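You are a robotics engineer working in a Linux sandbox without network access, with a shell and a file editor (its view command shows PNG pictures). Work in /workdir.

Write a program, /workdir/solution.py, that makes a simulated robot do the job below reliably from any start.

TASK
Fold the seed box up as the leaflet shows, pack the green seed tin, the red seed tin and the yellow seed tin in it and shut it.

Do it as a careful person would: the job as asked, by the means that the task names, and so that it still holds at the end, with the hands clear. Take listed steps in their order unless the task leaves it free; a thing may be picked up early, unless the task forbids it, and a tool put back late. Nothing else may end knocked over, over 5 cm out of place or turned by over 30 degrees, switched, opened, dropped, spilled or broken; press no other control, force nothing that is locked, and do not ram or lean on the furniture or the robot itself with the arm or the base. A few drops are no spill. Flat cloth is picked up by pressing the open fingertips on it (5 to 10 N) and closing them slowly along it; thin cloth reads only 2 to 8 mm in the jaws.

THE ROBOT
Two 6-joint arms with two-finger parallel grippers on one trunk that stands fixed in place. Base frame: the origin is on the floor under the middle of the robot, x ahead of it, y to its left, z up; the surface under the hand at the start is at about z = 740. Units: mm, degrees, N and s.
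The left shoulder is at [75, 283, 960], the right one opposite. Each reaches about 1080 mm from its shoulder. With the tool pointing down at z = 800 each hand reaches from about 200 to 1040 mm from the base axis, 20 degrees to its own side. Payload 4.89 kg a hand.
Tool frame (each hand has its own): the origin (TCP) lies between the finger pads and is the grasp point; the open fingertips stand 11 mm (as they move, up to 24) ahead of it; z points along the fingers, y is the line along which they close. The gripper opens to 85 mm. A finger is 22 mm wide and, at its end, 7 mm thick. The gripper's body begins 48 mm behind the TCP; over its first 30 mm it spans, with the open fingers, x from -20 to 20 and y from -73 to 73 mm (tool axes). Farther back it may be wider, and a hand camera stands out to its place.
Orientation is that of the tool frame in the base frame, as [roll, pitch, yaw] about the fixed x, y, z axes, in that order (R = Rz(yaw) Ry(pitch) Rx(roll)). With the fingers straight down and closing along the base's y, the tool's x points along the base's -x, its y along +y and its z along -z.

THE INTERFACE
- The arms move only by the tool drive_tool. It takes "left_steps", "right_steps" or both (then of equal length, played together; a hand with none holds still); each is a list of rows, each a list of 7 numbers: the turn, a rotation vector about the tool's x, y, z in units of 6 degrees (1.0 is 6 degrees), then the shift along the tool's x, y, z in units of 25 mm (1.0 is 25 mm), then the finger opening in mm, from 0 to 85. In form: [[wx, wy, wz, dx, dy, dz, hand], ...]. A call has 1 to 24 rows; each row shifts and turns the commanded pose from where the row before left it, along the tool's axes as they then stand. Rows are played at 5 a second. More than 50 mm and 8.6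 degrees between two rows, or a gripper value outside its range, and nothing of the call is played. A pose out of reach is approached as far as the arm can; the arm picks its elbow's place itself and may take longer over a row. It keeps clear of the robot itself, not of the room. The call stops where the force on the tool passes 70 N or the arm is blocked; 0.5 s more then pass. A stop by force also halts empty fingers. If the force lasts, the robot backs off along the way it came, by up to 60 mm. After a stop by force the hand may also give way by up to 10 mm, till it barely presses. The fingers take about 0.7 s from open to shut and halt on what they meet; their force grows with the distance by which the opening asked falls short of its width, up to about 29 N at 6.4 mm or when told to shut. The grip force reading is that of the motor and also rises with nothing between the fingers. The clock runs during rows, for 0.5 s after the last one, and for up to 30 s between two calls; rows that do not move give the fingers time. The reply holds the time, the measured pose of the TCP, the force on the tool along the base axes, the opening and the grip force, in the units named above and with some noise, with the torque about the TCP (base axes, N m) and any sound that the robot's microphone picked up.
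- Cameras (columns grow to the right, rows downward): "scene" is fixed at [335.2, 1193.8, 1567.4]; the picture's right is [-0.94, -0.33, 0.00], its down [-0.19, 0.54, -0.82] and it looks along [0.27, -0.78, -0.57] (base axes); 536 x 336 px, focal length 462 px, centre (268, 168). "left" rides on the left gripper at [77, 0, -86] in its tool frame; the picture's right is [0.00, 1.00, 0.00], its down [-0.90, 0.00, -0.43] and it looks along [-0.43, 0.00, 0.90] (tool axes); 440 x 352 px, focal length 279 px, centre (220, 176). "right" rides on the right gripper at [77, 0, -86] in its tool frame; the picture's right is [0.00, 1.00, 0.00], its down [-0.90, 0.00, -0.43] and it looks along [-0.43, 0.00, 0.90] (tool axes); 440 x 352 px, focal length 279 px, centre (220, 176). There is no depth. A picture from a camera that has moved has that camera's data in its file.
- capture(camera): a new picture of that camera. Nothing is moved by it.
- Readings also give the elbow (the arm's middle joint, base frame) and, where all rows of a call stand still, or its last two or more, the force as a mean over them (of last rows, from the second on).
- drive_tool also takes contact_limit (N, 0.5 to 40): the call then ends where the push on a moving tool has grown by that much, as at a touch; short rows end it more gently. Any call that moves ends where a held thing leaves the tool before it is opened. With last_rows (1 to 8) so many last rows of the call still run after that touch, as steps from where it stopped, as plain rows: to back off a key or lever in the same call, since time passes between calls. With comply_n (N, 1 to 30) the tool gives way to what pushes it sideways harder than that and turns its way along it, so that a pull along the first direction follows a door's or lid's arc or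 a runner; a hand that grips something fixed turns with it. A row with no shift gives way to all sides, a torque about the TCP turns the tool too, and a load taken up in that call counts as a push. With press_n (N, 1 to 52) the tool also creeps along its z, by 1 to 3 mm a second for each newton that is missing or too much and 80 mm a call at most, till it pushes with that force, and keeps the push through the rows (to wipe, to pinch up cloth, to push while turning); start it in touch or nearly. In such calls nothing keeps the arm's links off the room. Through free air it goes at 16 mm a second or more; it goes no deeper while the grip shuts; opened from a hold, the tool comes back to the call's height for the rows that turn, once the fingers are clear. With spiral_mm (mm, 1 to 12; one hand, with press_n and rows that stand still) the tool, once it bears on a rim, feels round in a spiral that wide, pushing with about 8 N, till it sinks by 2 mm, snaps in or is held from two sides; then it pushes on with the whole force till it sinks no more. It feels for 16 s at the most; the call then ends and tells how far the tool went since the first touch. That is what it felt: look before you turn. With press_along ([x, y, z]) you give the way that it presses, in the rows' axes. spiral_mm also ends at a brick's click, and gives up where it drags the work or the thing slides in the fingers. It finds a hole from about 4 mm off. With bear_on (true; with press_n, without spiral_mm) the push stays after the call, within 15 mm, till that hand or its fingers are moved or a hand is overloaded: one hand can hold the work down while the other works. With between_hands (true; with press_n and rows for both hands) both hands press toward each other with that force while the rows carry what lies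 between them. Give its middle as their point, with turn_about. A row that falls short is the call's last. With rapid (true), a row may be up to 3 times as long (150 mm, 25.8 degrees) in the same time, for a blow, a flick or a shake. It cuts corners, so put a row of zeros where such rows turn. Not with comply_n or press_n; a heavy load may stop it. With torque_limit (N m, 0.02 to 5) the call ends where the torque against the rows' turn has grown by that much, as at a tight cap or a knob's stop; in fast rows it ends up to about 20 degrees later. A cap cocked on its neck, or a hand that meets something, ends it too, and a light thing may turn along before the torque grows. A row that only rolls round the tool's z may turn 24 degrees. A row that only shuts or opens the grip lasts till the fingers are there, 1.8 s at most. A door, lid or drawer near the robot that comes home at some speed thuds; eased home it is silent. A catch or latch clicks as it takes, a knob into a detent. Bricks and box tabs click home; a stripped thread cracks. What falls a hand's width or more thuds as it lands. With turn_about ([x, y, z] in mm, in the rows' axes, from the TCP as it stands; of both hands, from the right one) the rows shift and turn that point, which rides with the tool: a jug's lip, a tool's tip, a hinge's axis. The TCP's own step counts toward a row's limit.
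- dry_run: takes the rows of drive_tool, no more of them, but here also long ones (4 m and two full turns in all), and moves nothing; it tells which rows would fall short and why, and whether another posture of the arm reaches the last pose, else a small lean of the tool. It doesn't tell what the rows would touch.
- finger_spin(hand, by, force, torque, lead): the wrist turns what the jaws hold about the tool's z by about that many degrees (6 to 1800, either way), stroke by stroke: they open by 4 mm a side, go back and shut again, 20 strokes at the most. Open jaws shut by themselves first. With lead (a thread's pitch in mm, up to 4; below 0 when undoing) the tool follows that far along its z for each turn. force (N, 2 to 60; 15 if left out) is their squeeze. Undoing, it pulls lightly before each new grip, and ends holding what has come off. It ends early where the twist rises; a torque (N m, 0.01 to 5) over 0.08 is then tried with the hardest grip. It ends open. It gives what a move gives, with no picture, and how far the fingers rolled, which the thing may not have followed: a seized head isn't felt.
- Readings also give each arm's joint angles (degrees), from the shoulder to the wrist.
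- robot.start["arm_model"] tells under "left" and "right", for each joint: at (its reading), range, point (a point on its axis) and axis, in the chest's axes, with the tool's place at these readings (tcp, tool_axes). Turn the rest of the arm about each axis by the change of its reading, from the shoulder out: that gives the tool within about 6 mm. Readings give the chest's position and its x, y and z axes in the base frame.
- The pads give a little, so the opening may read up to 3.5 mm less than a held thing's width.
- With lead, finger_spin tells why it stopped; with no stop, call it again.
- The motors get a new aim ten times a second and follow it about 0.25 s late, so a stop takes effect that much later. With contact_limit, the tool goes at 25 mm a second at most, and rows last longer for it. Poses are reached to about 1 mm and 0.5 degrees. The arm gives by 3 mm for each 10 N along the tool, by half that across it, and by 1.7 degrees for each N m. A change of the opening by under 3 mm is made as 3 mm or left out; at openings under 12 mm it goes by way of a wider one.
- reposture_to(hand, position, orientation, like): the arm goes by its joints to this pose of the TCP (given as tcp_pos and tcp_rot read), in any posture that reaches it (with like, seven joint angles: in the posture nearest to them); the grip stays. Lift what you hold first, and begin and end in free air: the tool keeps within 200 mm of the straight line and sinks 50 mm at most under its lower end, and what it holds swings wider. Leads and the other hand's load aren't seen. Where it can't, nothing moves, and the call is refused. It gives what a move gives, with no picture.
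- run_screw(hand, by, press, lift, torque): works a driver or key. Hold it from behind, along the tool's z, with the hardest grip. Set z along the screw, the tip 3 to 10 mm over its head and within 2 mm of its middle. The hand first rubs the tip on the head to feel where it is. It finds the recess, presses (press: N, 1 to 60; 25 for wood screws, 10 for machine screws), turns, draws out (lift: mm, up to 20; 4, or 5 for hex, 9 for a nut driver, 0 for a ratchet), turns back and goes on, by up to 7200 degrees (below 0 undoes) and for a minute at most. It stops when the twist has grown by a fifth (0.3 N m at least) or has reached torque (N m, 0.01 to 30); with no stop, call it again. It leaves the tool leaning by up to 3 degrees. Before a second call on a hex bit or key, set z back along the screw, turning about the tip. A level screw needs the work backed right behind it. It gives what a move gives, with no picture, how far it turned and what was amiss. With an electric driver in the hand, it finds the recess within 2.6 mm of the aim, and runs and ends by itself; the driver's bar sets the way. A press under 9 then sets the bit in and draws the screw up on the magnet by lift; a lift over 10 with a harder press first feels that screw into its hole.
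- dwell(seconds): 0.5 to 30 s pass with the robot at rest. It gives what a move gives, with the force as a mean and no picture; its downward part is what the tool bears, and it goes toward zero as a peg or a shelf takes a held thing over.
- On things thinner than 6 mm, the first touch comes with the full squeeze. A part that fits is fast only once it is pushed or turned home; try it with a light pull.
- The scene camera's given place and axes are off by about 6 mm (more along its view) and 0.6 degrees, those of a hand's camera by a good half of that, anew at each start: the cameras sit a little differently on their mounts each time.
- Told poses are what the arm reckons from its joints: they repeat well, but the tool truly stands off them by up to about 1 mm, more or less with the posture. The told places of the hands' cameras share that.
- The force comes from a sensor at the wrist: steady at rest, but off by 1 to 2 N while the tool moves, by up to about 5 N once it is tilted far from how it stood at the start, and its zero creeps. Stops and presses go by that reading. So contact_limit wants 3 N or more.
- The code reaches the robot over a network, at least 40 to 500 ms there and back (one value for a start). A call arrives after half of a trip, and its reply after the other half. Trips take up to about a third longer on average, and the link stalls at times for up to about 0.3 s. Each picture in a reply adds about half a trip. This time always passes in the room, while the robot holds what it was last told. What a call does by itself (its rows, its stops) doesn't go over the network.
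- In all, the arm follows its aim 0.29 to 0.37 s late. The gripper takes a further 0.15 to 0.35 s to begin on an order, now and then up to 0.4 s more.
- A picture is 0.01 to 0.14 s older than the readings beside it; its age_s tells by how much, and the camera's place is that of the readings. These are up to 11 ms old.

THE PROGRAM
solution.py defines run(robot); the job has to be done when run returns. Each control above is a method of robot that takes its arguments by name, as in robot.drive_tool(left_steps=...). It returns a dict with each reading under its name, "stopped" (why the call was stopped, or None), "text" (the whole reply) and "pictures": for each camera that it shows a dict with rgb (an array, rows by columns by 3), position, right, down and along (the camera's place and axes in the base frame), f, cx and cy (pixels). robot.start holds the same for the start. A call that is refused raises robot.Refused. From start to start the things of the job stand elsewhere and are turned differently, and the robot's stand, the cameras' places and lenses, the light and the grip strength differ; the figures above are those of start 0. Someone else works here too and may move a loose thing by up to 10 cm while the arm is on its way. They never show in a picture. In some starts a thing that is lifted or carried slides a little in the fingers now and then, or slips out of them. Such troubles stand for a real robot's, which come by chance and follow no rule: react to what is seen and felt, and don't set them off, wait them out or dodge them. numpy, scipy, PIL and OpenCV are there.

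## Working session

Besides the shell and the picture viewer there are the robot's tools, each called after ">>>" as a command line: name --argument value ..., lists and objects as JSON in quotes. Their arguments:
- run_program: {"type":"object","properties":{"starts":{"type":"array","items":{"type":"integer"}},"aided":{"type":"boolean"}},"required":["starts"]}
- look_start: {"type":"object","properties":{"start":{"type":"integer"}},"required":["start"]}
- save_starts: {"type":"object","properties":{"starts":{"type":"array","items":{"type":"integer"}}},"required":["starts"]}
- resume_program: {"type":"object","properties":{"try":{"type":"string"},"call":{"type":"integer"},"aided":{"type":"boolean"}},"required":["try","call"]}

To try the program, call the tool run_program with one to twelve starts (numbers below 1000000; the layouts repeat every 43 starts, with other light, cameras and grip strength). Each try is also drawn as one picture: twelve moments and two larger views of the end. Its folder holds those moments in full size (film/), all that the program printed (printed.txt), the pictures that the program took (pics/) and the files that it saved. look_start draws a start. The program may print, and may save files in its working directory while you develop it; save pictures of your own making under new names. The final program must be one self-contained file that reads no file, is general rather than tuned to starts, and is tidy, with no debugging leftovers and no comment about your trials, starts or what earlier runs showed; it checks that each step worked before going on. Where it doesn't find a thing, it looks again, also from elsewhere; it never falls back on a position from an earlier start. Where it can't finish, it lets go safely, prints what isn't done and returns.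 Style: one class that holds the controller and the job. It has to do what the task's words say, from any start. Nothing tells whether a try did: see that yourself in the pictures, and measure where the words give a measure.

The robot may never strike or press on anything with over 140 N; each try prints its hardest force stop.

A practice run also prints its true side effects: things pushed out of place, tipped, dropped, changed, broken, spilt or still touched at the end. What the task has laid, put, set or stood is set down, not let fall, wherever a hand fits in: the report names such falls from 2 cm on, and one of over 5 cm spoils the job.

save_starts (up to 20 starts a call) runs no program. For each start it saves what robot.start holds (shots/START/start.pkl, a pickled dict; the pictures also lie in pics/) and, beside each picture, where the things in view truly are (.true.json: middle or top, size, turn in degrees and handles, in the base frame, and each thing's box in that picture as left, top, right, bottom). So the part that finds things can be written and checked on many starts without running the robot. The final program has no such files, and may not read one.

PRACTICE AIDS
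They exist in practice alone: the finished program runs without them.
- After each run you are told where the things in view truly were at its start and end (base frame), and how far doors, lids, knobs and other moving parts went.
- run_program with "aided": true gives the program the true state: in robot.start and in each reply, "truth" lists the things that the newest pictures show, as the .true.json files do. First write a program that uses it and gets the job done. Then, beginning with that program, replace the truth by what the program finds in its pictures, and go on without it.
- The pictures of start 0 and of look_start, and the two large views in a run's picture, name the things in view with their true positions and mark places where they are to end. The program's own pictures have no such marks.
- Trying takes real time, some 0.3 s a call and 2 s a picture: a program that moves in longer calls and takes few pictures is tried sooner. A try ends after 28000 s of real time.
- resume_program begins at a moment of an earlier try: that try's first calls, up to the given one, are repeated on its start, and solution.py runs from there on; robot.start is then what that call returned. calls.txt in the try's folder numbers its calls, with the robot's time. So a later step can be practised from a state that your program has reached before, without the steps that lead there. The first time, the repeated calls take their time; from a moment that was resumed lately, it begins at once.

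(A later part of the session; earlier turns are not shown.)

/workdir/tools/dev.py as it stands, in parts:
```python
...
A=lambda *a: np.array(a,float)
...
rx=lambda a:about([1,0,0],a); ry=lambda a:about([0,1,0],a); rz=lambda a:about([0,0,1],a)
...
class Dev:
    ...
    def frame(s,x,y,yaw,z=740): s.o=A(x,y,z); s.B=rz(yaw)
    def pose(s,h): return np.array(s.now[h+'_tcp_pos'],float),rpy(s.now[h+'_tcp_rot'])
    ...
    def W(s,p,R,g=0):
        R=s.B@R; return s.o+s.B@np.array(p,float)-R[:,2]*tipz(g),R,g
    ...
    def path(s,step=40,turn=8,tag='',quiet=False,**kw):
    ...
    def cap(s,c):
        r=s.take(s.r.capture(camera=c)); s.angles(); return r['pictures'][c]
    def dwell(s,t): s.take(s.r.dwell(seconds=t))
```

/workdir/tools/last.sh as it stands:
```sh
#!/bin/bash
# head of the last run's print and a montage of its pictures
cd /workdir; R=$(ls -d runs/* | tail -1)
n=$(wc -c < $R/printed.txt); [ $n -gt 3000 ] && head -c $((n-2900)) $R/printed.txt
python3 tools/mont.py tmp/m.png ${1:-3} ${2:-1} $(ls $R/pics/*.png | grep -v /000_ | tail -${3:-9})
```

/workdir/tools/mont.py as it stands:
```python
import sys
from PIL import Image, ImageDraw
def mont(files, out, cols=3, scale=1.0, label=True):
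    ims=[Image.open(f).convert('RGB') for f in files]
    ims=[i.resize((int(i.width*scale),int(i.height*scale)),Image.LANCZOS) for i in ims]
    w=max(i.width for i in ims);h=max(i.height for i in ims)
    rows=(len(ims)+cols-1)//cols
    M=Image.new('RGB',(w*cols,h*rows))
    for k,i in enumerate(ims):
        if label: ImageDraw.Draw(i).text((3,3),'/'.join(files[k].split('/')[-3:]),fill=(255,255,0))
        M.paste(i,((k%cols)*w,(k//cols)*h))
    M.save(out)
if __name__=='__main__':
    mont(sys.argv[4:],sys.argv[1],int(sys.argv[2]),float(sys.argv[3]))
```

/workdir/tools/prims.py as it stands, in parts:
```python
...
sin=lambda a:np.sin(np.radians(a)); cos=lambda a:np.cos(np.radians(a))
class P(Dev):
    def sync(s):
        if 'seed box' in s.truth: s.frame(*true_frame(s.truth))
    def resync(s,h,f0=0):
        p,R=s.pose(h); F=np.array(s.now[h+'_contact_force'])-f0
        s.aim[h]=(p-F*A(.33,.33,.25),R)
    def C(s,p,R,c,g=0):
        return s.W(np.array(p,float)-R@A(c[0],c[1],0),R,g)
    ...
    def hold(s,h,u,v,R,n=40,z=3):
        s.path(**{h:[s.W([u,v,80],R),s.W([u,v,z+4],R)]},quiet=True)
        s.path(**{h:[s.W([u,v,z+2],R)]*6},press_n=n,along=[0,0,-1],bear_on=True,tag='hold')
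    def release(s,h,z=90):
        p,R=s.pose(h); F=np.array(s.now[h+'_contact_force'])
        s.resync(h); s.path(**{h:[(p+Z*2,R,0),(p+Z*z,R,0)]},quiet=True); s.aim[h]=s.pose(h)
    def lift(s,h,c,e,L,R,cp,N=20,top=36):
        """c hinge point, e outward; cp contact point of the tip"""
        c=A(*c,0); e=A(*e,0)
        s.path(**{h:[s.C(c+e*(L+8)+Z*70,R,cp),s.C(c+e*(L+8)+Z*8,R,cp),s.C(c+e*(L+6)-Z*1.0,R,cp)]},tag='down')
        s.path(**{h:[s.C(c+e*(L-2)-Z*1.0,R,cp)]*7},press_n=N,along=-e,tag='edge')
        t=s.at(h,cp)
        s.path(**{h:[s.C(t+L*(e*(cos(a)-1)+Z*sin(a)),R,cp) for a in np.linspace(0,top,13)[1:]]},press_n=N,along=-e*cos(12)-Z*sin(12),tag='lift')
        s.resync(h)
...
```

View /workdir/tmp/m.png

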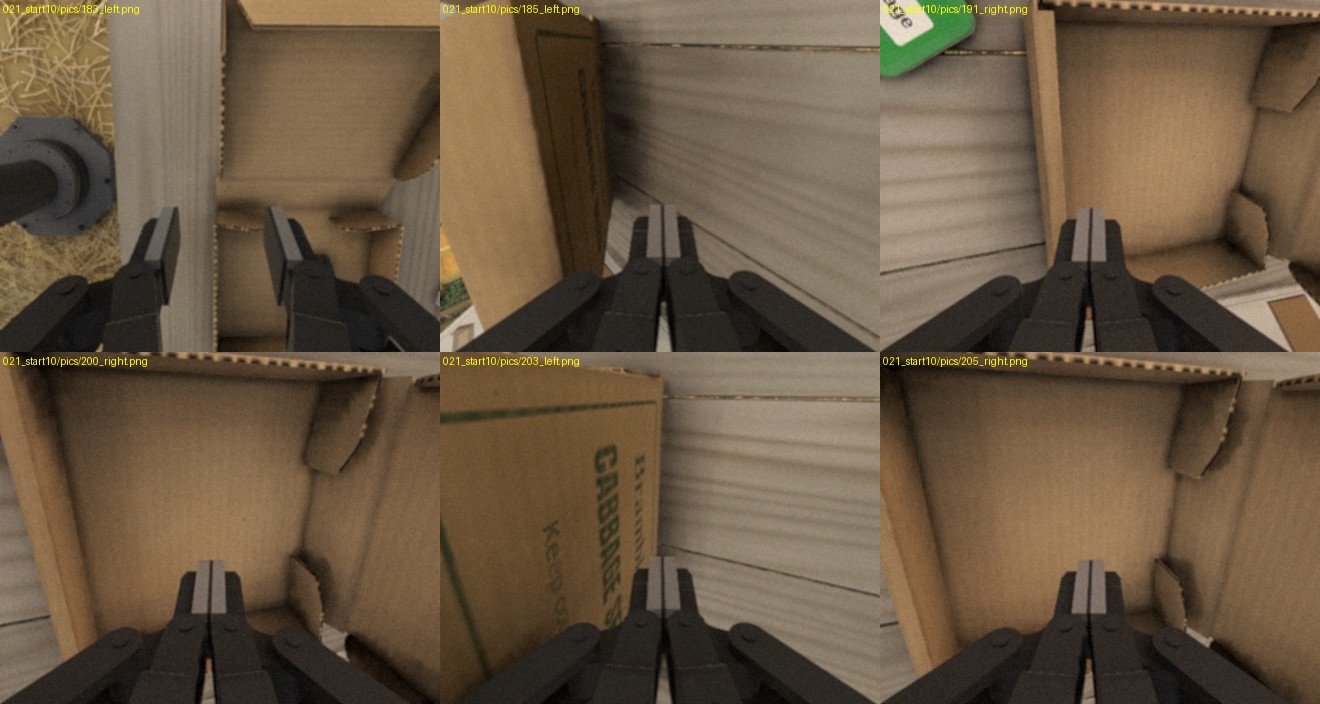

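```bash
cd /workdir
grep -n -E "29[0-9]\.[0-9] s" runs/021_start10/calls.txt; cat > exp/e13.py <<'E'
import sys; sys.path.insert(0,'/workdir/tools')
from prims import *
H=A(0,91.4,1.5)
def lidp(th,L,r):
    d=lambda a:A(0,cos(a),sin(a))
    return H+51*d(th)+r*d(th+L)+1.5*d(th+L-90)
def run(robot):
    d=P(robot); W=d.W; d.frame(716,14.5,0); d.sync()
    d.watch=('LLW','RLW','LF','L','BW','WT')
    d.release('right',90); Rr=rx(30)@D
    d.path(right=[d.C([0,-89,80],Rr,(0,-6.5)),d.C([0,-89,58],Rr,(0,-6.5))])
    d.path(right=[d.C([0,-89,56],Rr,(0,-6.5))]*8,press_n=30,along=[0,0,-1],bear_on=True,tag='hold')
    R=rx(-50)@D; cp=(0,-7)
    d.path(left=[W([0,260,260],rx(-10)@D),W([0,340,200],rx(-30)@D),d.C(lidp(20,0,150),R,cp)],tag='behind')
    for seg in (((35,0),(50,0),(65,0),(80,3),(90,8)),((91,20),(91,35))):
        d.path(left=[d.C(lidp(*x,135),R,cp) for x in seg],step=12,tag='raise')
    for L,l in ((45,-45),(55,-40),(62,-35)):
        d.path(left=d.C(lidp(91,L,135),rx(l)@D,cp),step=5,tag=f'shut {L}')
    d.cap('right')
    p,Rr=d.pose('right'); d.resync('right')
    d.path(right=[(p+Z*2,Rr,0),(p+A(0,-40,20),Rr,0),W([0,-170,80],rx(20)@D)],tag='out'); d.aim['right']=d.pose('right')
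    d.cap('right')
    for L,l in ((70,-30),(78,-27),(84,-25),(90,-25)):
        d.path(left=d.C(lidp(91,L,135),rx(l)@D,cp),step=5,contact_limit=10,tag=f'shut {L}')
    d.path(left=[d.C(lidp(91,90,135),rx(l)@D,cp)]*8,press_n=15,along=[0,0,-1],tag='press')
    d.cap('right')
    d.release('left',120); d.cap('left'); d.dwell(5); d.cap('right')
E
cp exp/e13.py solution.py
```

```text
138:138 290.2 s dwell
139:139 292.1 s drive_tool
140:140 293.9 s drive_tool
141:141 294.0 s capture
142:142 298.7 s drive_tool
143:143 298.8 s capture
```

>>> resume_program --try "runs/021_start10" --call 141 --aided true

```text
start 10: the program ran to its end; ended at 336 s after 22 calls; force stops 0; side effects: seedbox lid is still touched; picture: runs/022_start10/film.png
truly, at the start (base frame, mm): seed box middle [707.0, 12.0, 741.0], turned 0.0 degrees; seed tin middle [604.0, -266.0, 749.0], turned 28.0 degrees; seed box inside top [707.0, 13.0, 743.0], turned 0.0 degrees; seed tin middle [945.0, -106.0, 749.0], turned -3.0 degrees; seed tin middle [936.0, -251.0, 749.0], turned 124.0 degrees; seed box left back ear middle [586.0, 129.0, 741.0], turned to 0.0 degrees (shut 90.0, open 0.0); seed box left lid wing middle [596.0, 245.0, 741.0], turned to 0.0 degrees (shut 90.0, open 0.0); seed box inner wall middle [706.0, -163.0, 741.0], turned to -0.0 degrees (shut 90.0, open 0.0); seed box wall top middle [707.0, -134.0, 741.0], turned to -0.0 degrees (shut 90.0, open 0.0); seed box left front ear middle [585.0, -105.0, 741.0], turned to -0.0 degrees (shut 90.0, open 0.0); seed box front wall middle [707.0, -106.0, 741.0], turned to -0.0 degrees (shut 90.0, open 0.0); seed box left side middle [585.0, 12.0, 741.0], turned to 0.0 degrees (shut 90.0, open 0.0);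 seed box back wall middle [708.0, 129.0, 741.0], turned to -0.0 degrees (shut 90.0, open 0.0); seed box lid middle [708.0, 241.0, 741.0], turned to 0.0 degrees (shut 90.0, open 0.0); seed box lid flap middle [709.0, 349.0, 741.0], turned to 0.0 degrees (shut 90.0, open 0.0); seed box right front ear middle [829.0, -106.0, 741.0], turned to -0.0 degrees (shut 90.0, open 0.0)
truly, at the end (base frame, mm): seed box middle [713.0, -2.0, 741.0], turned 0.0 degrees; seed tin middle [604.0, -266.0, 749.0], turned 28.0 degrees; seed box inside top [713.0, -1.0, 743.0], turned 0.0 degrees; seed tin middle [945.0, -106.0, 749.0], turned -3.0 degrees; seed tin middle [936.0, -251.0, 749.0], turned 124.0 degrees; seed box lid flap middle [713.0, -40.0, 889.0], turned to 103.0 degrees (shut 90.0, open 0.0); seed box wall top middle [713.0, -91.0, 792.0], turned to 94.7 degrees (shut 90.0, open 0.0); seed box lid middle [714.0, 34.0, 850.0], turned to 58.4 degrees (shut 90.0, open 0.0); seed box front wall middle [713.0, -94.0, 767.0], turned to 89.5 degrees (shut 90.0, open 0.0); seed box inner wall middle [713.0, -87.0, 767.0], turned to 84.5 degrees (shut 90.0, open 0.0); seed box right lid wing middle [801.0, 18.0, 838.0], turned to 102.7 degrees (shut 90.0, open 0.0); seed box left lid wing middle [621.0, 19.0, 837.0], turned to 89.5 degrees (shut 90.0, open 0.0); seed box right side middle [810.0, -3.0, 767.0], turned to 90.5 degrees (shut 90.0, open 0.0); seed box left side middle [617.0, -2.0, 767.0], turned to 89.9 degrees (shut 90.0, open 0.0); seed box back wall middle [714.0, 94.0, 767.0], turned to 79.5 degrees (shut 90.0, open 0.0); seed box right back ear middle [782.0, 85.0, 767.0], turned to 90.9 degrees (shut 90.0, open 0.0)
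truly, parts that move: seed box left back ear turns from 90 (shut) to 0 (open) degrees: 0 at the start, 0 to 172 on the way, 90 at the end; seed box left lid wing turns from 90 (shut) to 0 (open) degrees: 0 at the start, 0 to 92 on the way, 89.5 at the end; seed box inner wall turns from 90 (shut) to 0 (open) degrees: -0 at the start, -0 to 94.9 on the way, 84.5 at the end; seed box wall top turns from 90 (shut) to 0 (open) degrees: -0 at the start, -0 to 94.7 on the way, 94.7 at the end; seed box left front ear turns from 90 (shut) to 0 (open) degrees: -0 at the start, -0 to 89.7 on the way, 89.6 at the end; seed box front wall turns from 90 (shut) to 0 (open) degrees: -0 at the start, -0 to 89.7 on the way, 89.5 at the end; seed box left side turns from 90 (shut) to 0 (open) degrees: 0 at the start, 0 to 89.9 on the way, 89.9 at the end; seed box back wall turns from 90 (shut) to 0 (open) degrees: -0 at the start, -0.2 to 90.8 on the way, 79.5 at the end
ip[ -0.3  78.2 181.2] err[-0.2 -0.3  0.1] F[0.6 1.6 1.2] w0.0 |r F[-6.2 -0.4 28.4] [716.0, 14.0, 742.0] 0.0 t0 BW=90.8 LLW=89.5 L=6.2 LF=103.3 RLW=102.9
 311.9 raise |l tip[ -0.3  16.5 157.6] err[-0.2 -0.3  0.3] F[1.8 1.8 1.9] w0.0 |r F[-6.3 -0.6 28.5] [716.0, 14.0, 742.0] 0.0 t0 BW=90.8 LLW=89.5 L=34.8 LF=103.3 RLW=102.8
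 313.6 shut 45 |l tip[ -0.   -0.5 142.8] err[0.  0.2 0.3] F[1.4 2.5 1.6] w0.0 |r F[-6.1 -0.6 28.6] [716.0, 14.0, 742.0] 0.0 t0 BW=90.8 LLW=89.5 L=44.8 LF=103.3 RLW=102.8
 315.4 shut 55 |l tip[ -0.2 -15.9 125. ] err[-0.1 -0.7  0.2] F[2.6 2.1 1.2] w0.0 |r F[-6.1 -0.2 29. ] [716.0, 14.0, 742.0] 0.0 t0 BW=90.8 LLW=89.5 L=55.4 LF=103.3 RLW=102.8
 316.9 shut 62 |l tip[ -0.2 -23.5 111.1] err[-0.1 -0.  -0.1] F[0.8 2.1 1.4] w0.0 |r F[-6.4 -0.3 28.6] [716.0, 14.0, 742.0] 0.0 t0 BW=90.8 LLW=89.5 L=62.4 LF=103.3 RLW=102.8
       ([716.0, 14.0, 742.0], 0.0, 0) BW=91 FW=90 IW=84 LBE=99 LFE=90 LLW=90 LS=90 L=62 LF=103 RBE=99 RLW=103 RS=90 WT=95
 319.1 out |l F[0.7 0.7 1.9] |r tip[  -3.2 -169.6   74.5] err[-3.1  0.8 -5.3] F[-1.3 -0.1 -1.1] w0.0 [714.0, 0.0, 741.0] 0.0 t0 BW=90.8 LLW=89.5 L=59.4 LF=103.3 RLW=102.8 WT=94.7
       ([714.0, 0.0, 741.0], 0.0, 0) BW=91 FW=90 IW=84 LFE=90 LLW=90 LS=90 L=59 LF=103 RBE=99 RLW=103 RS=90 WT=95
 321.7 shut 70 |l tip[ -0.8 -30.5  94.4] err[-0.6  0.2  0. ] F[1.1 0.8 0.8] w0.0 |r F[-1.4  0.1 -0.7] [714.0, -1.0, 741.0] 0.0 t0 BW=90.8 LLW=89.5 L=68.1 LF=103.3 RLW=102.8 WT=94.7
 323.3 shut 78 |l tip[ -0.6 -35.3  77.1] err[-0.6  0.3  0.5] F[1.1 0.9 2.1] w0.0 |r F[-1.3  0.2 -0.8] [713.0, -2.0, 741.0] 0.0 t0 BW=90.8 LLW=89.5 L=77.2 LF=103.2 RLW=102.8 WT=94.7
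 324.6 shut 84 |l tip[ -0.8 -37.9  63.7] err[-0.7 -0.3  0.9] F[0.8 1.  0.9] w0.0 |r F[-1.6 -0.2 -1. ] [713.0, -2.0, 741.0] 0.0 t0 BW=90.8 LLW=89.5 L=84.3 LF=103.1 RLW=102.8 WT=94.7
 326.0 shut 90 |l tip[ -0.7 -37.9  49.1] err[-0.6  0.3  0.4] F[1.3 0.8 2.9] w0.0 |r F[-1.6  0.1 -0.7] [713.0, -2.0, 741.0] 0.0 t0 BW=90.8 LLW=89.5 L=91.8 LF=103.0 RLW=102.8 WT=94.7
 328.4 press |l tip[ -0.7 -37.8  48. ] err[0. 0. 0.] F[-2.1  1.8 15.1] w0.0 |r F[-1.7  0.  -0.7] [713.0, -2.0, 741.0] 0.0 t0 BW=90.8 LLW=89.5 L=91.8 LF=103.0 RLW=102.8 WT=94.7
       ([713.0, -2.0, 741.0], 0.0, 0) BW=91 FW=90 IW=84 LBE=99 LFE=90 LLW=90 LS=90 L=92 LF=103 RBE=99 RLW=103 RS=90 WT=95
       ([713.0, -2.0, 741.0], 0.0, 0) BW=80 FW=90 IW=84 LBE=90 LLW=90 LS=90 L=58 LF=103 RLW=103 RS=90 WT=95
       ([713.0, -2.0, 741.0], 0.0, 0) BW=80 FW=90 IW=84 LBE=90 LLW=90 LS=90 L=58 LF=103 RBE=91 RLW=103 RS=90 WT=95
```

```bash
cd /workdir; bash tools/last.sh 3 1 5
```

```text
 297.3  |l F[-0.2 -0.2 -0.3] |r tip[ -0.4 -83.2  61.3] err[-0.3  0.1  0. ] F[-1.8 -0.5 -0.7] w0.0 [715.0, 14.0, 741.0] 0.0 t0
```

View /workdir/tmp/m.png

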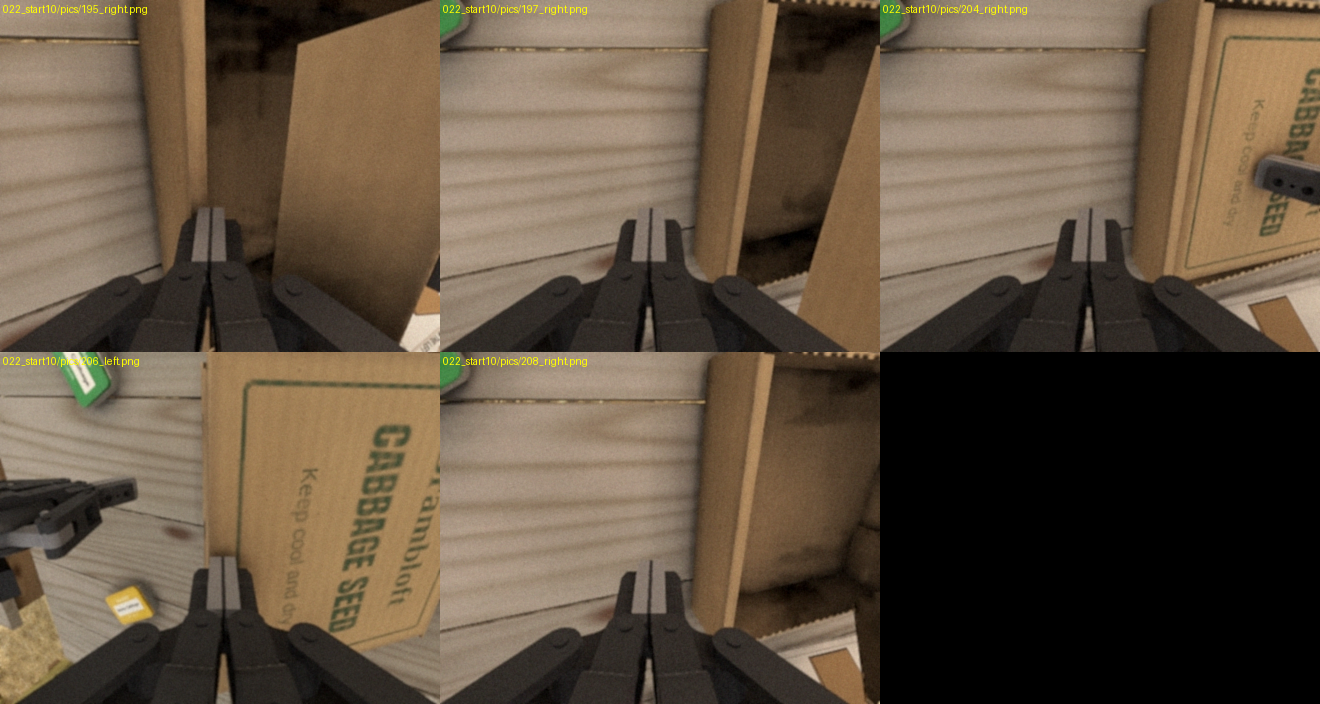

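```bash
cd /workdir
grep -n -E " 20[0-9]\.[0-9] s" runs/017_start10/calls.txt; cat > exp/e14.py <<'E'
import sys; sys.path.insert(0,'/workdir/tools')
from prims import *
H=A(0,91.4,1.5)
def run(robot):
    d=P(robot); W=d.W; d.frame(716,15,0); d.sync(); s=d; h='left'
    d.watch=('LLW','RLW','LF','L','BW','LBE')
    R=rz(-90)@D; e=A(0,1,0); cp=(-11,0)
    d.path(left=W([0,375,90],R))
    s.lift(h,(0,315.6),e[:2],42.4,R,cp,20,top=40)
    c=A(0,315.6,1.5); r=32
    pt=lambda a:c+e*(r*cos(a)+1.5*sin(a))+Z*(r*sin(a)-1.5*cos(a))
    d.path(left=[d.C(pt(a),R,cp) for a in np.linspace(60,98,6)],tag='flap')
    d.path(left=[d.C(pt(a),R,cp) for a in (70,45,20)]+[d.C(pt(20)+e*15+Z*70,R,cp)],tag='off'); d.aim['left']=d.pose('left')
    d.release('right',100)
    d.hold('right',0,5,rx(20)@D,30); d.sync()
    R=rx(-20)@rz(-90)@D
    for su in (-1,1):
        Hh=A(su*96.5,88.3,10); pt=lambda a,w:W(Hh+40*A(-su*sin(a),cos(a),0)+A(su*(w/2+3)*(w>0),0,0),R,w)
        p=pt(35,0)
        d.path(left=[(p[0]+Z*80,R,0),p,pt(60,0)],quiet=True)
        d.path(left=[pt(60,w) for w in (20,35,50,65,65)]+[pt(a,65) for a in np.linspace(60,135,8)],quiet=True)
        d.path(left=[W([su*(99-w/2),55,10],R,w) for w in (40,30,20,12)]+[W([su*93.5,55,10],R,0)]*6,tag='pinch')
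        d.path(left=[W([su*(101-w/2),55,10],R,w) for w in (25,40,40)]+[W([su*81,75,70],R,40),W([su*81,90,100],R,40)],tag='off')
    d.release('right',40); d.watch=('LLW','RLW','LF','L','BW','LBE','RBE')
    d.hold('right',30,30,rx(33)@D,30); d.sync()
    g=A(-91.5,235,12); R0=rx(-40)@rz(-90)@D
    d.path(left=[W(g+Z*80,R0,40),W(g,R0,40)])
    d.path(left=[W(g,R0,0)]*5,tag='pinch')
    at=lambda a,w=0:W(H+rx(a)@(g-H),rx(a)@R0,w)
    d.path(left=[at(a) for a in np.linspace(0,90,16)[1:]],tag='lift')
    d.dwell(3)
    d.path(left=[at(a) for a in np.linspace(90,42,8)[1:]],tag='lower')
    p,R,_=at(42,40)
    d.path(left=[(p,R,40)]*3+[(p-R[:,2]*75,R,40)],tag='let go'); d.cap('left'); d.sync()
    d.release('right',90); Rr=rx(30)@D
    d.path(right=[d.C([0,-89,80],Rr,(0,-6.5)),d.C([0,-89,58],Rr,(0,-6.5))])
    d.path(right=[d.C([0,-89,56],Rr,(0,-6.5))]*8,press_n=30,along=[0,0,-1],bear_on=True,tag='hold')
    d.cap('right')
E
cp exp/e14.py solution.py
```

```text
102:102 202.1 s drive_tool
103:103 202.2 s capture
104:104 205.4 s drive_tool
105:105 207.0 s drive_tool
106:106 209.2 s drive_tool
```

```bash
cd /workdir; ls; ls exp tools runs
```

```text
exp
pics
runs
shots
solution.py
start0
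tmp
tools
exp:
e1.py
e10.py
e11.py
e12.py
e13.py
e14.py
e2.py
e3.py
e4.py
e5.py
e6.py
e7.py
e8.py
e9.py

runs:
002_start0
003_start0
004_start10
005_start10
006_start10
007_start10
008_start10
009_start10
010_start10
011_start10
012_start10
013_start10
014_start10
015_start10
016_start10
017_start10
018_start10
019_start10
020_start10
021_start10
022_start10

tools:
__pycache__
boxm.py
dev.py
geo.py
last.sh
model.py
mont.py
ortho.py
prims.py
```

```bash
cd /workdir; cat tools/dev.py; cat tools/prims.py; cat tools/boxm.py
```

```text
import numpy as np, time
from scipy.spatial.transform import Rotation as Rot
np.set_printoptions(precision=1,suppress=True,linewidth=200)
A=lambda *a: np.array(a,float)
def unit(v): v=np.array(v,float); return v/np.linalg.norm(v)
def rpy(r): return Rot.from_euler('xyz',r,degrees=True).as_matrix()
def about(ax,deg): return Rot.from_rotvec(unit(ax)*np.radians(deg)).as_matrix()
rx=lambda a:about([1,0,0],a); ry=lambda a:about([0,1,0],a); rz=lambda a:about([0,0,1],a)
D=np.diag([-1.,1,-1])
def tipz(w): return 11.4+np.sqrt(57.5**2-(37-(85.4-w)/2)**2)-44
HANDS=('left','right')
class Dev:
    def __init__(s,robot):
        s.r=robot; s.now=robot.start
        s.aim={h:s.pose(h) for h in HANDS}
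        s.g={h:(85 if s.now[h+'_grip_width']>83 else 0 if s.now[h+'_grip_width']<4 else s.now[h+'_grip_width']) for h in HANDS}
        s.o=A(0,0,740); s.B=np.eye(3); s.truth={}; s.t0=time.time()
        s.take(s.now)
    def take(s,r):
        if 'left_tcp_pos' in r: s.now=r
        if r.get('truth'):
            t=r['truth']; t=t['things'] if isinstance(t,dict) else t
            s.truth={x['name'].replace('seed box ',''):x for x in t}
            s.tins=[x for x in t if x['name']=='seed tin']
        return r
    def frame(s,x,y,yaw,z=740): s.o=A(x,y,z); s.B=rz(yaw)
    def pose(s,h): return np.array(s.now[h+'_tcp_pos'],float),rpy(s.now[h+'_tcp_rot'])
    def tip(s,h):
        p,R=s.pose(h); return s.B.T@(p+R[:,2]*tipz(s.now[h+'_grip_width'])-s.o)
    def force(s,h): return s.B.T@np.array(s.now[h+'_contact_force'])
    def W(s,p,R,g=0):
        R=s.B@R; return s.o+s.B@np.array(p,float)-R[:,2]*tipz(g),R,g
    def rows(s,h,pts,n_each):
        p0,R0=s.aim[h]; rows=[]
        for (p,R,g),n in zip(pts,n_each):
            rv=Rot.from_matrix(R0.T@R).as_rotvec(); Rc=R0
            for k in range(n):
                rows.append([*(np.degrees(rv)/n/6),*(Rc.T@(p-p0)/n/25),float(g)])
                Rc=Rc@Rot.from_rotvec(rv/n).as_matrix()
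            p0,R0=p,R
        return [[float(x) for x in r] for r in rows]
    def path(s,step=40,turn=8,tag='',quiet=False,**kw):
        P={h:kw.pop(h) for h in HANDS if h in kw}
        if 'along' in kw: kw['press_along']=[float(x) for x in s.aim[next(iter(P))][1].T@s.B@unit(kw.pop('along'))]
        P={h:(v if isinstance(v,list) else [v]) for h,v in P.items()}
        m=len(next(iter(P.values()))); ns=[1]*m
        for h,pts in P.items():
            p0,R0=s.aim[h]
            for k,(p,R,g) in enumerate(pts):
                ns[k]=max(ns[k],int(np.ceil(max(np.linalg.norm(p-p0)/step,np.degrees(Rot.from_matrix(R0.T@R).magnitude())/turn)-1e-6)))
                p0,R0=p,R
        rows={h:s.rows(h,pts,ns) for h,pts in P.items()}
        for k in range(0,sum(ns),24):
            r=s.take(s.r.drive_tool(**{h+'_steps':v[k:k+24] for h,v in rows.items()},**kw))
            if r['stopped']: break
        for h,pts in P.items():
            s.g[h]=pts[-1][2]
            if r['stopped'] or 'press_n' in kw or 'comply_n' in kw: s.aim[h]=s.pose(h)
            else: s.aim[h]=pts[-1][:2]
        if not quiet: s.log(tag,list(P))
        extra=[l for l in r['text'].split('\n') if not l.startswith(('clock','left_','right_','chest','stops so','left joints','right joints'))]
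        if extra: print('   >>',[e[:90] for e in extra])
        return r
    def log(s,tag,hands=HANDS):
        out=f"{s.now['clock']:6.1f} {tag}"
        for h in HANDS:
            if h in hands:
                e=s.B.T@(s.pose(h)[0]-s.aim[h][0])
                out+=f" |{h[0]} tip{s.tip(h)} err{e} F{s.force(h)} w{s.now[h+'_grip_width']}"
            else: out+=f" |{h[0]} F{s.force(h)}"
        print(out+' '+s.ang(s.watch))
    watch=()
    def ang(s,names):
        ab=lambda n:''.join(w[0] for w in n.split()).upper()
        b=s.truth.get('seed box')
        return (f"{b['centre']} {b['yaw']} t{b['tilt']} " if b and names else '')+' '.join(f"{ab(n)}={x['now']:.1f}" for n,x in sorted(s.truth.items()) if 'now' in x and ab(n) in names)
    def angles(s):
        b=s.truth.get('seed box')
        ab=lambda n:''.join(w[0] for w in n.split()).upper()
        print('      ',(b['centre'],b['yaw'],b['tilt']) if b else '',' '.join(f"{ab(n)}={x['now']:.0f}" for n,x in sorted(s.truth.items()) if 'now' in x))
    def cap(s,c):
        r=s.take(s.r.capture(camera=c)); s.angles(); return r['pictures'][c]
    def dwell(s,t): s.take(s.r.dwell(seconds=t))
from dev import *
from boxm import *
Z=A(0,0,1)
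def other(h): return 'left' if h=='right' else 'right'
sin=lambda a:np.sin(np.radians(a)); cos=lambda a:np.cos(np.radians(a))
class P(Dev):
    def sync(s):
        if 'seed box' in s.truth: s.frame(*true_frame(s.truth))
    def resync(s,h,f0=0):
        p,R=s.pose(h); F=np.array(s.now[h+'_contact_force'])-f0
        s.aim[h]=(p-F*A(.33,.33,.25),R)
    def C(s,p,R,c,g=0):
        return s.W(np.array(p,float)-R@A(c[0],c[1],0),R,g)
    def at(s,h,c):
        return s.tip(h)+s.B.T@s.pose(h)[1]@A(c[0],c[1],0)
    def up(s,h,z=90):
        p,R=s.aim[h]; s.path(**{h:(p+Z*max(0,z-s.tip(h)[2]),R,s.g[h])},quiet=True); 
    def hold(s,h,u,v,R,n=40,z=3):
        s.path(**{h:[s.W([u,v,80],R),s.W([u,v,z+4],R)]},quiet=True)
        s.path(**{h:[s.W([u,v,z+2],R)]*6},press_n=n,along=[0,0,-1],bear_on=True,tag='hold')
    def release(s,h,z=90):
        p,R=s.pose(h); F=np.array(s.now[h+'_contact_force'])
        s.resync(h); s.path(**{h:[(p+Z*2,R,0),(p+Z*z,R,0)]},quiet=True); s.aim[h]=s.pose(h)
    def lift(s,h,c,e,L,R,cp,N=20,top=36):
        """c hinge point, e outward; cp contact point of the tip"""
        c=A(*c,0); e=A(*e,0)
        s.path(**{h:[s.C(c+e*(L+8)+Z*70,R,cp),s.C(c+e*(L+8)+Z*8,R,cp),s.C(c+e*(L+6)-Z*1.0,R,cp)]},tag='down')
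        s.path(**{h:[s.C(c+e*(L-2)-Z*1.0,R,cp)]*7},press_n=N,along=-e,tag='edge')
        t=s.at(h,cp)
        s.path(**{h:[s.C(t+L*(e*(cos(a)-1)+Z*sin(a)),R,cp) for a in np.linspace(0,top,13)[1:]]},press_n=N,along=-e*cos(12)-Z*sin(12),tag='lift')
        s.resync(h)
    def fold(s,h,c,e,L,R,peak,N=20):
        sx=np.sign(-R[:,0]@A(*e,0)); sy=-np.sign(R[2,1])
        cp=(11*sx,5*sy)
        s.lift(h,c,e,L,R,cp,N)
        s.sync(); c=A(*c,1.5); e=A(*e,0); r=L-13
        pt=lambda a:c+e*(r*cos(a)+1.5*sin(a))+Z*(r*sin(a)-1.5*cos(a))
        s.path(**{h:[s.C(pt(a),R,cp) for a in np.linspace(55,peak,12)]},tag='fold')
        for k in range(2):
            err=pt(peak)-s.at(h,cp); p,Ra=s.aim[h]
            s.path(**{h:(p+s.B@err,Ra,0)},tag='fix')
        s.path(**{h:[s.C(pt(a),R,cp) for a in np.linspace(peak,80,5)[1:]]+[s.C(pt(80)+e*15,R,cp),s.C(pt(80)+e*15+Z*50,R,cp)]},tag='off')
        s.aim[h]=s.pose(h)
    def ear(s,h,su,sv,R,peak=122,r=42,z=12):
        H=A(su*96.5,sv*88.3,z); pt=lambda a:H+r*A(-su*sin(a),sv*cos(a),0)
        s.path(**{h:[s.W(H+A(su*58,sv*35,70),R),s.W(H+A(su*58,sv*35,0),R)]+[s.W(pt(a),R) for a in np.linspace(-35,peak,12)]},tag='ear')
        s.path(**{h:[s.W(pt(a),R) for a in np.linspace(peak,45,4)[1:]]+[s.W(pt(45)+Z*70,R)]},tag='off')
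import numpy as np
from dev import A, about, rz
# name: parent, pivot (flat), outward direction, outline (flat u,v)
def mir(P,su,sv=1): return [(su*u,sv*v) for u,v in P]
PAN={'base':(None,(0,0),(0,0),[(-96.5,-91.6),(96.5,-91.6),(96.5,91.4),(-96.5,91.4)]),
 'front wall':('base',(0,-91.6),(0,-1),[(-97,-91.6),(97,-91.6),(97,-142.5),(-97,-142.5)]),
 'wall top':('front wall',(0,-142.5),(0,-1),[(-95,-142.5),(95,-142.5),(95,-149.5),(-95,-149.5)]),
 'inner wall':('wall top',(0,-149.5),(0,-1),[(-94.5,-149.5),(94.5,-149.5),(91.5,-199.3),(-91.5,-199.3)]),
 'back wall':('base',(0,91.4),(0,1),[(-97,91.4),(97,91.4),(97,142.4),(-97,142.4)]),
 'lid':('back wall',(0,142.4),(0,1),[(-92,142.4),(92,142.4),(92,315.6),(-92,315.6)]),
 'lid flap':('lid',(0,315.6),(0,1),[(-87.5,315.6),(87.5,315.6),(75,358),(-75,358)])}
for n,s in (('left',-1),('right',1)):
    PAN[n+' side']=('base',(s*96.5,0),(s,0),mir([(96.5,-88.3),(147.5,-88.3),(147.5,88.3),(96.5,88.3)],s))
    for e,t in (('front',-1),('back',1)):
        PAN[f'{n} {e} ear']=(n+' side',(s*122.8,t*88.3),(0,t),mir([(99.5,88.3),(146,88.3),(146,126),(136,146.3),(99.5,146.3)],s,t))
    PAN[n+' lid wing']=('lid',(s*92,229.2),(s,0),mir([(92,148),(107,157),(120,172),(132,193),(132,291),(92,307)],s))
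def fk(ang):
    T={}
    for n,(par,piv,out,_) in PAN.items():
        if par is None: T[n]=(np.eye(3),np.zeros(3)); continue
        R0,t0=T[par]; c=A(*piv,1.5); R=about(np.cross(A(*out,0),A(0,0,1)),ang.get(n,0))
        T[n]=(R0@R,R0@(c-R@c)+t0)
    return T
def true_frame(truth):
    ang={n:x['now'] for n,x in truth.items() if 'now' in x}; T=fk(ang)
    a=[A(0,0)];b=[np.array(truth['seed box']['centre'][:2])]
    for n,x in truth.items():
        if 'pivot' not in x: continue
        p=PAN[n][0]; ok=True
        while p!='base':
            ok&=p in ang; p=PAN[p][0]
        if ok:
            R,t=T[n]; a.append((R@A(*PAN[n][1],1.5)+t)[:2]); b.append(np.array(x['pivot'][:2]))
    a=np.array(a);b=np.array(b); am,bm=a.mean(0),b.mean(0); a=a-am;b=b-bm
    y=np.degrees(np.arctan2((a[:,0]*b[:,1]-a[:,1]*b[:,0]).sum(),(a*b).sum())) if len(a)>2 else truth['seed box']['yaw']
    o=bm-rz(y)[:2,:2]@am
    return o[0],o[1],y
```

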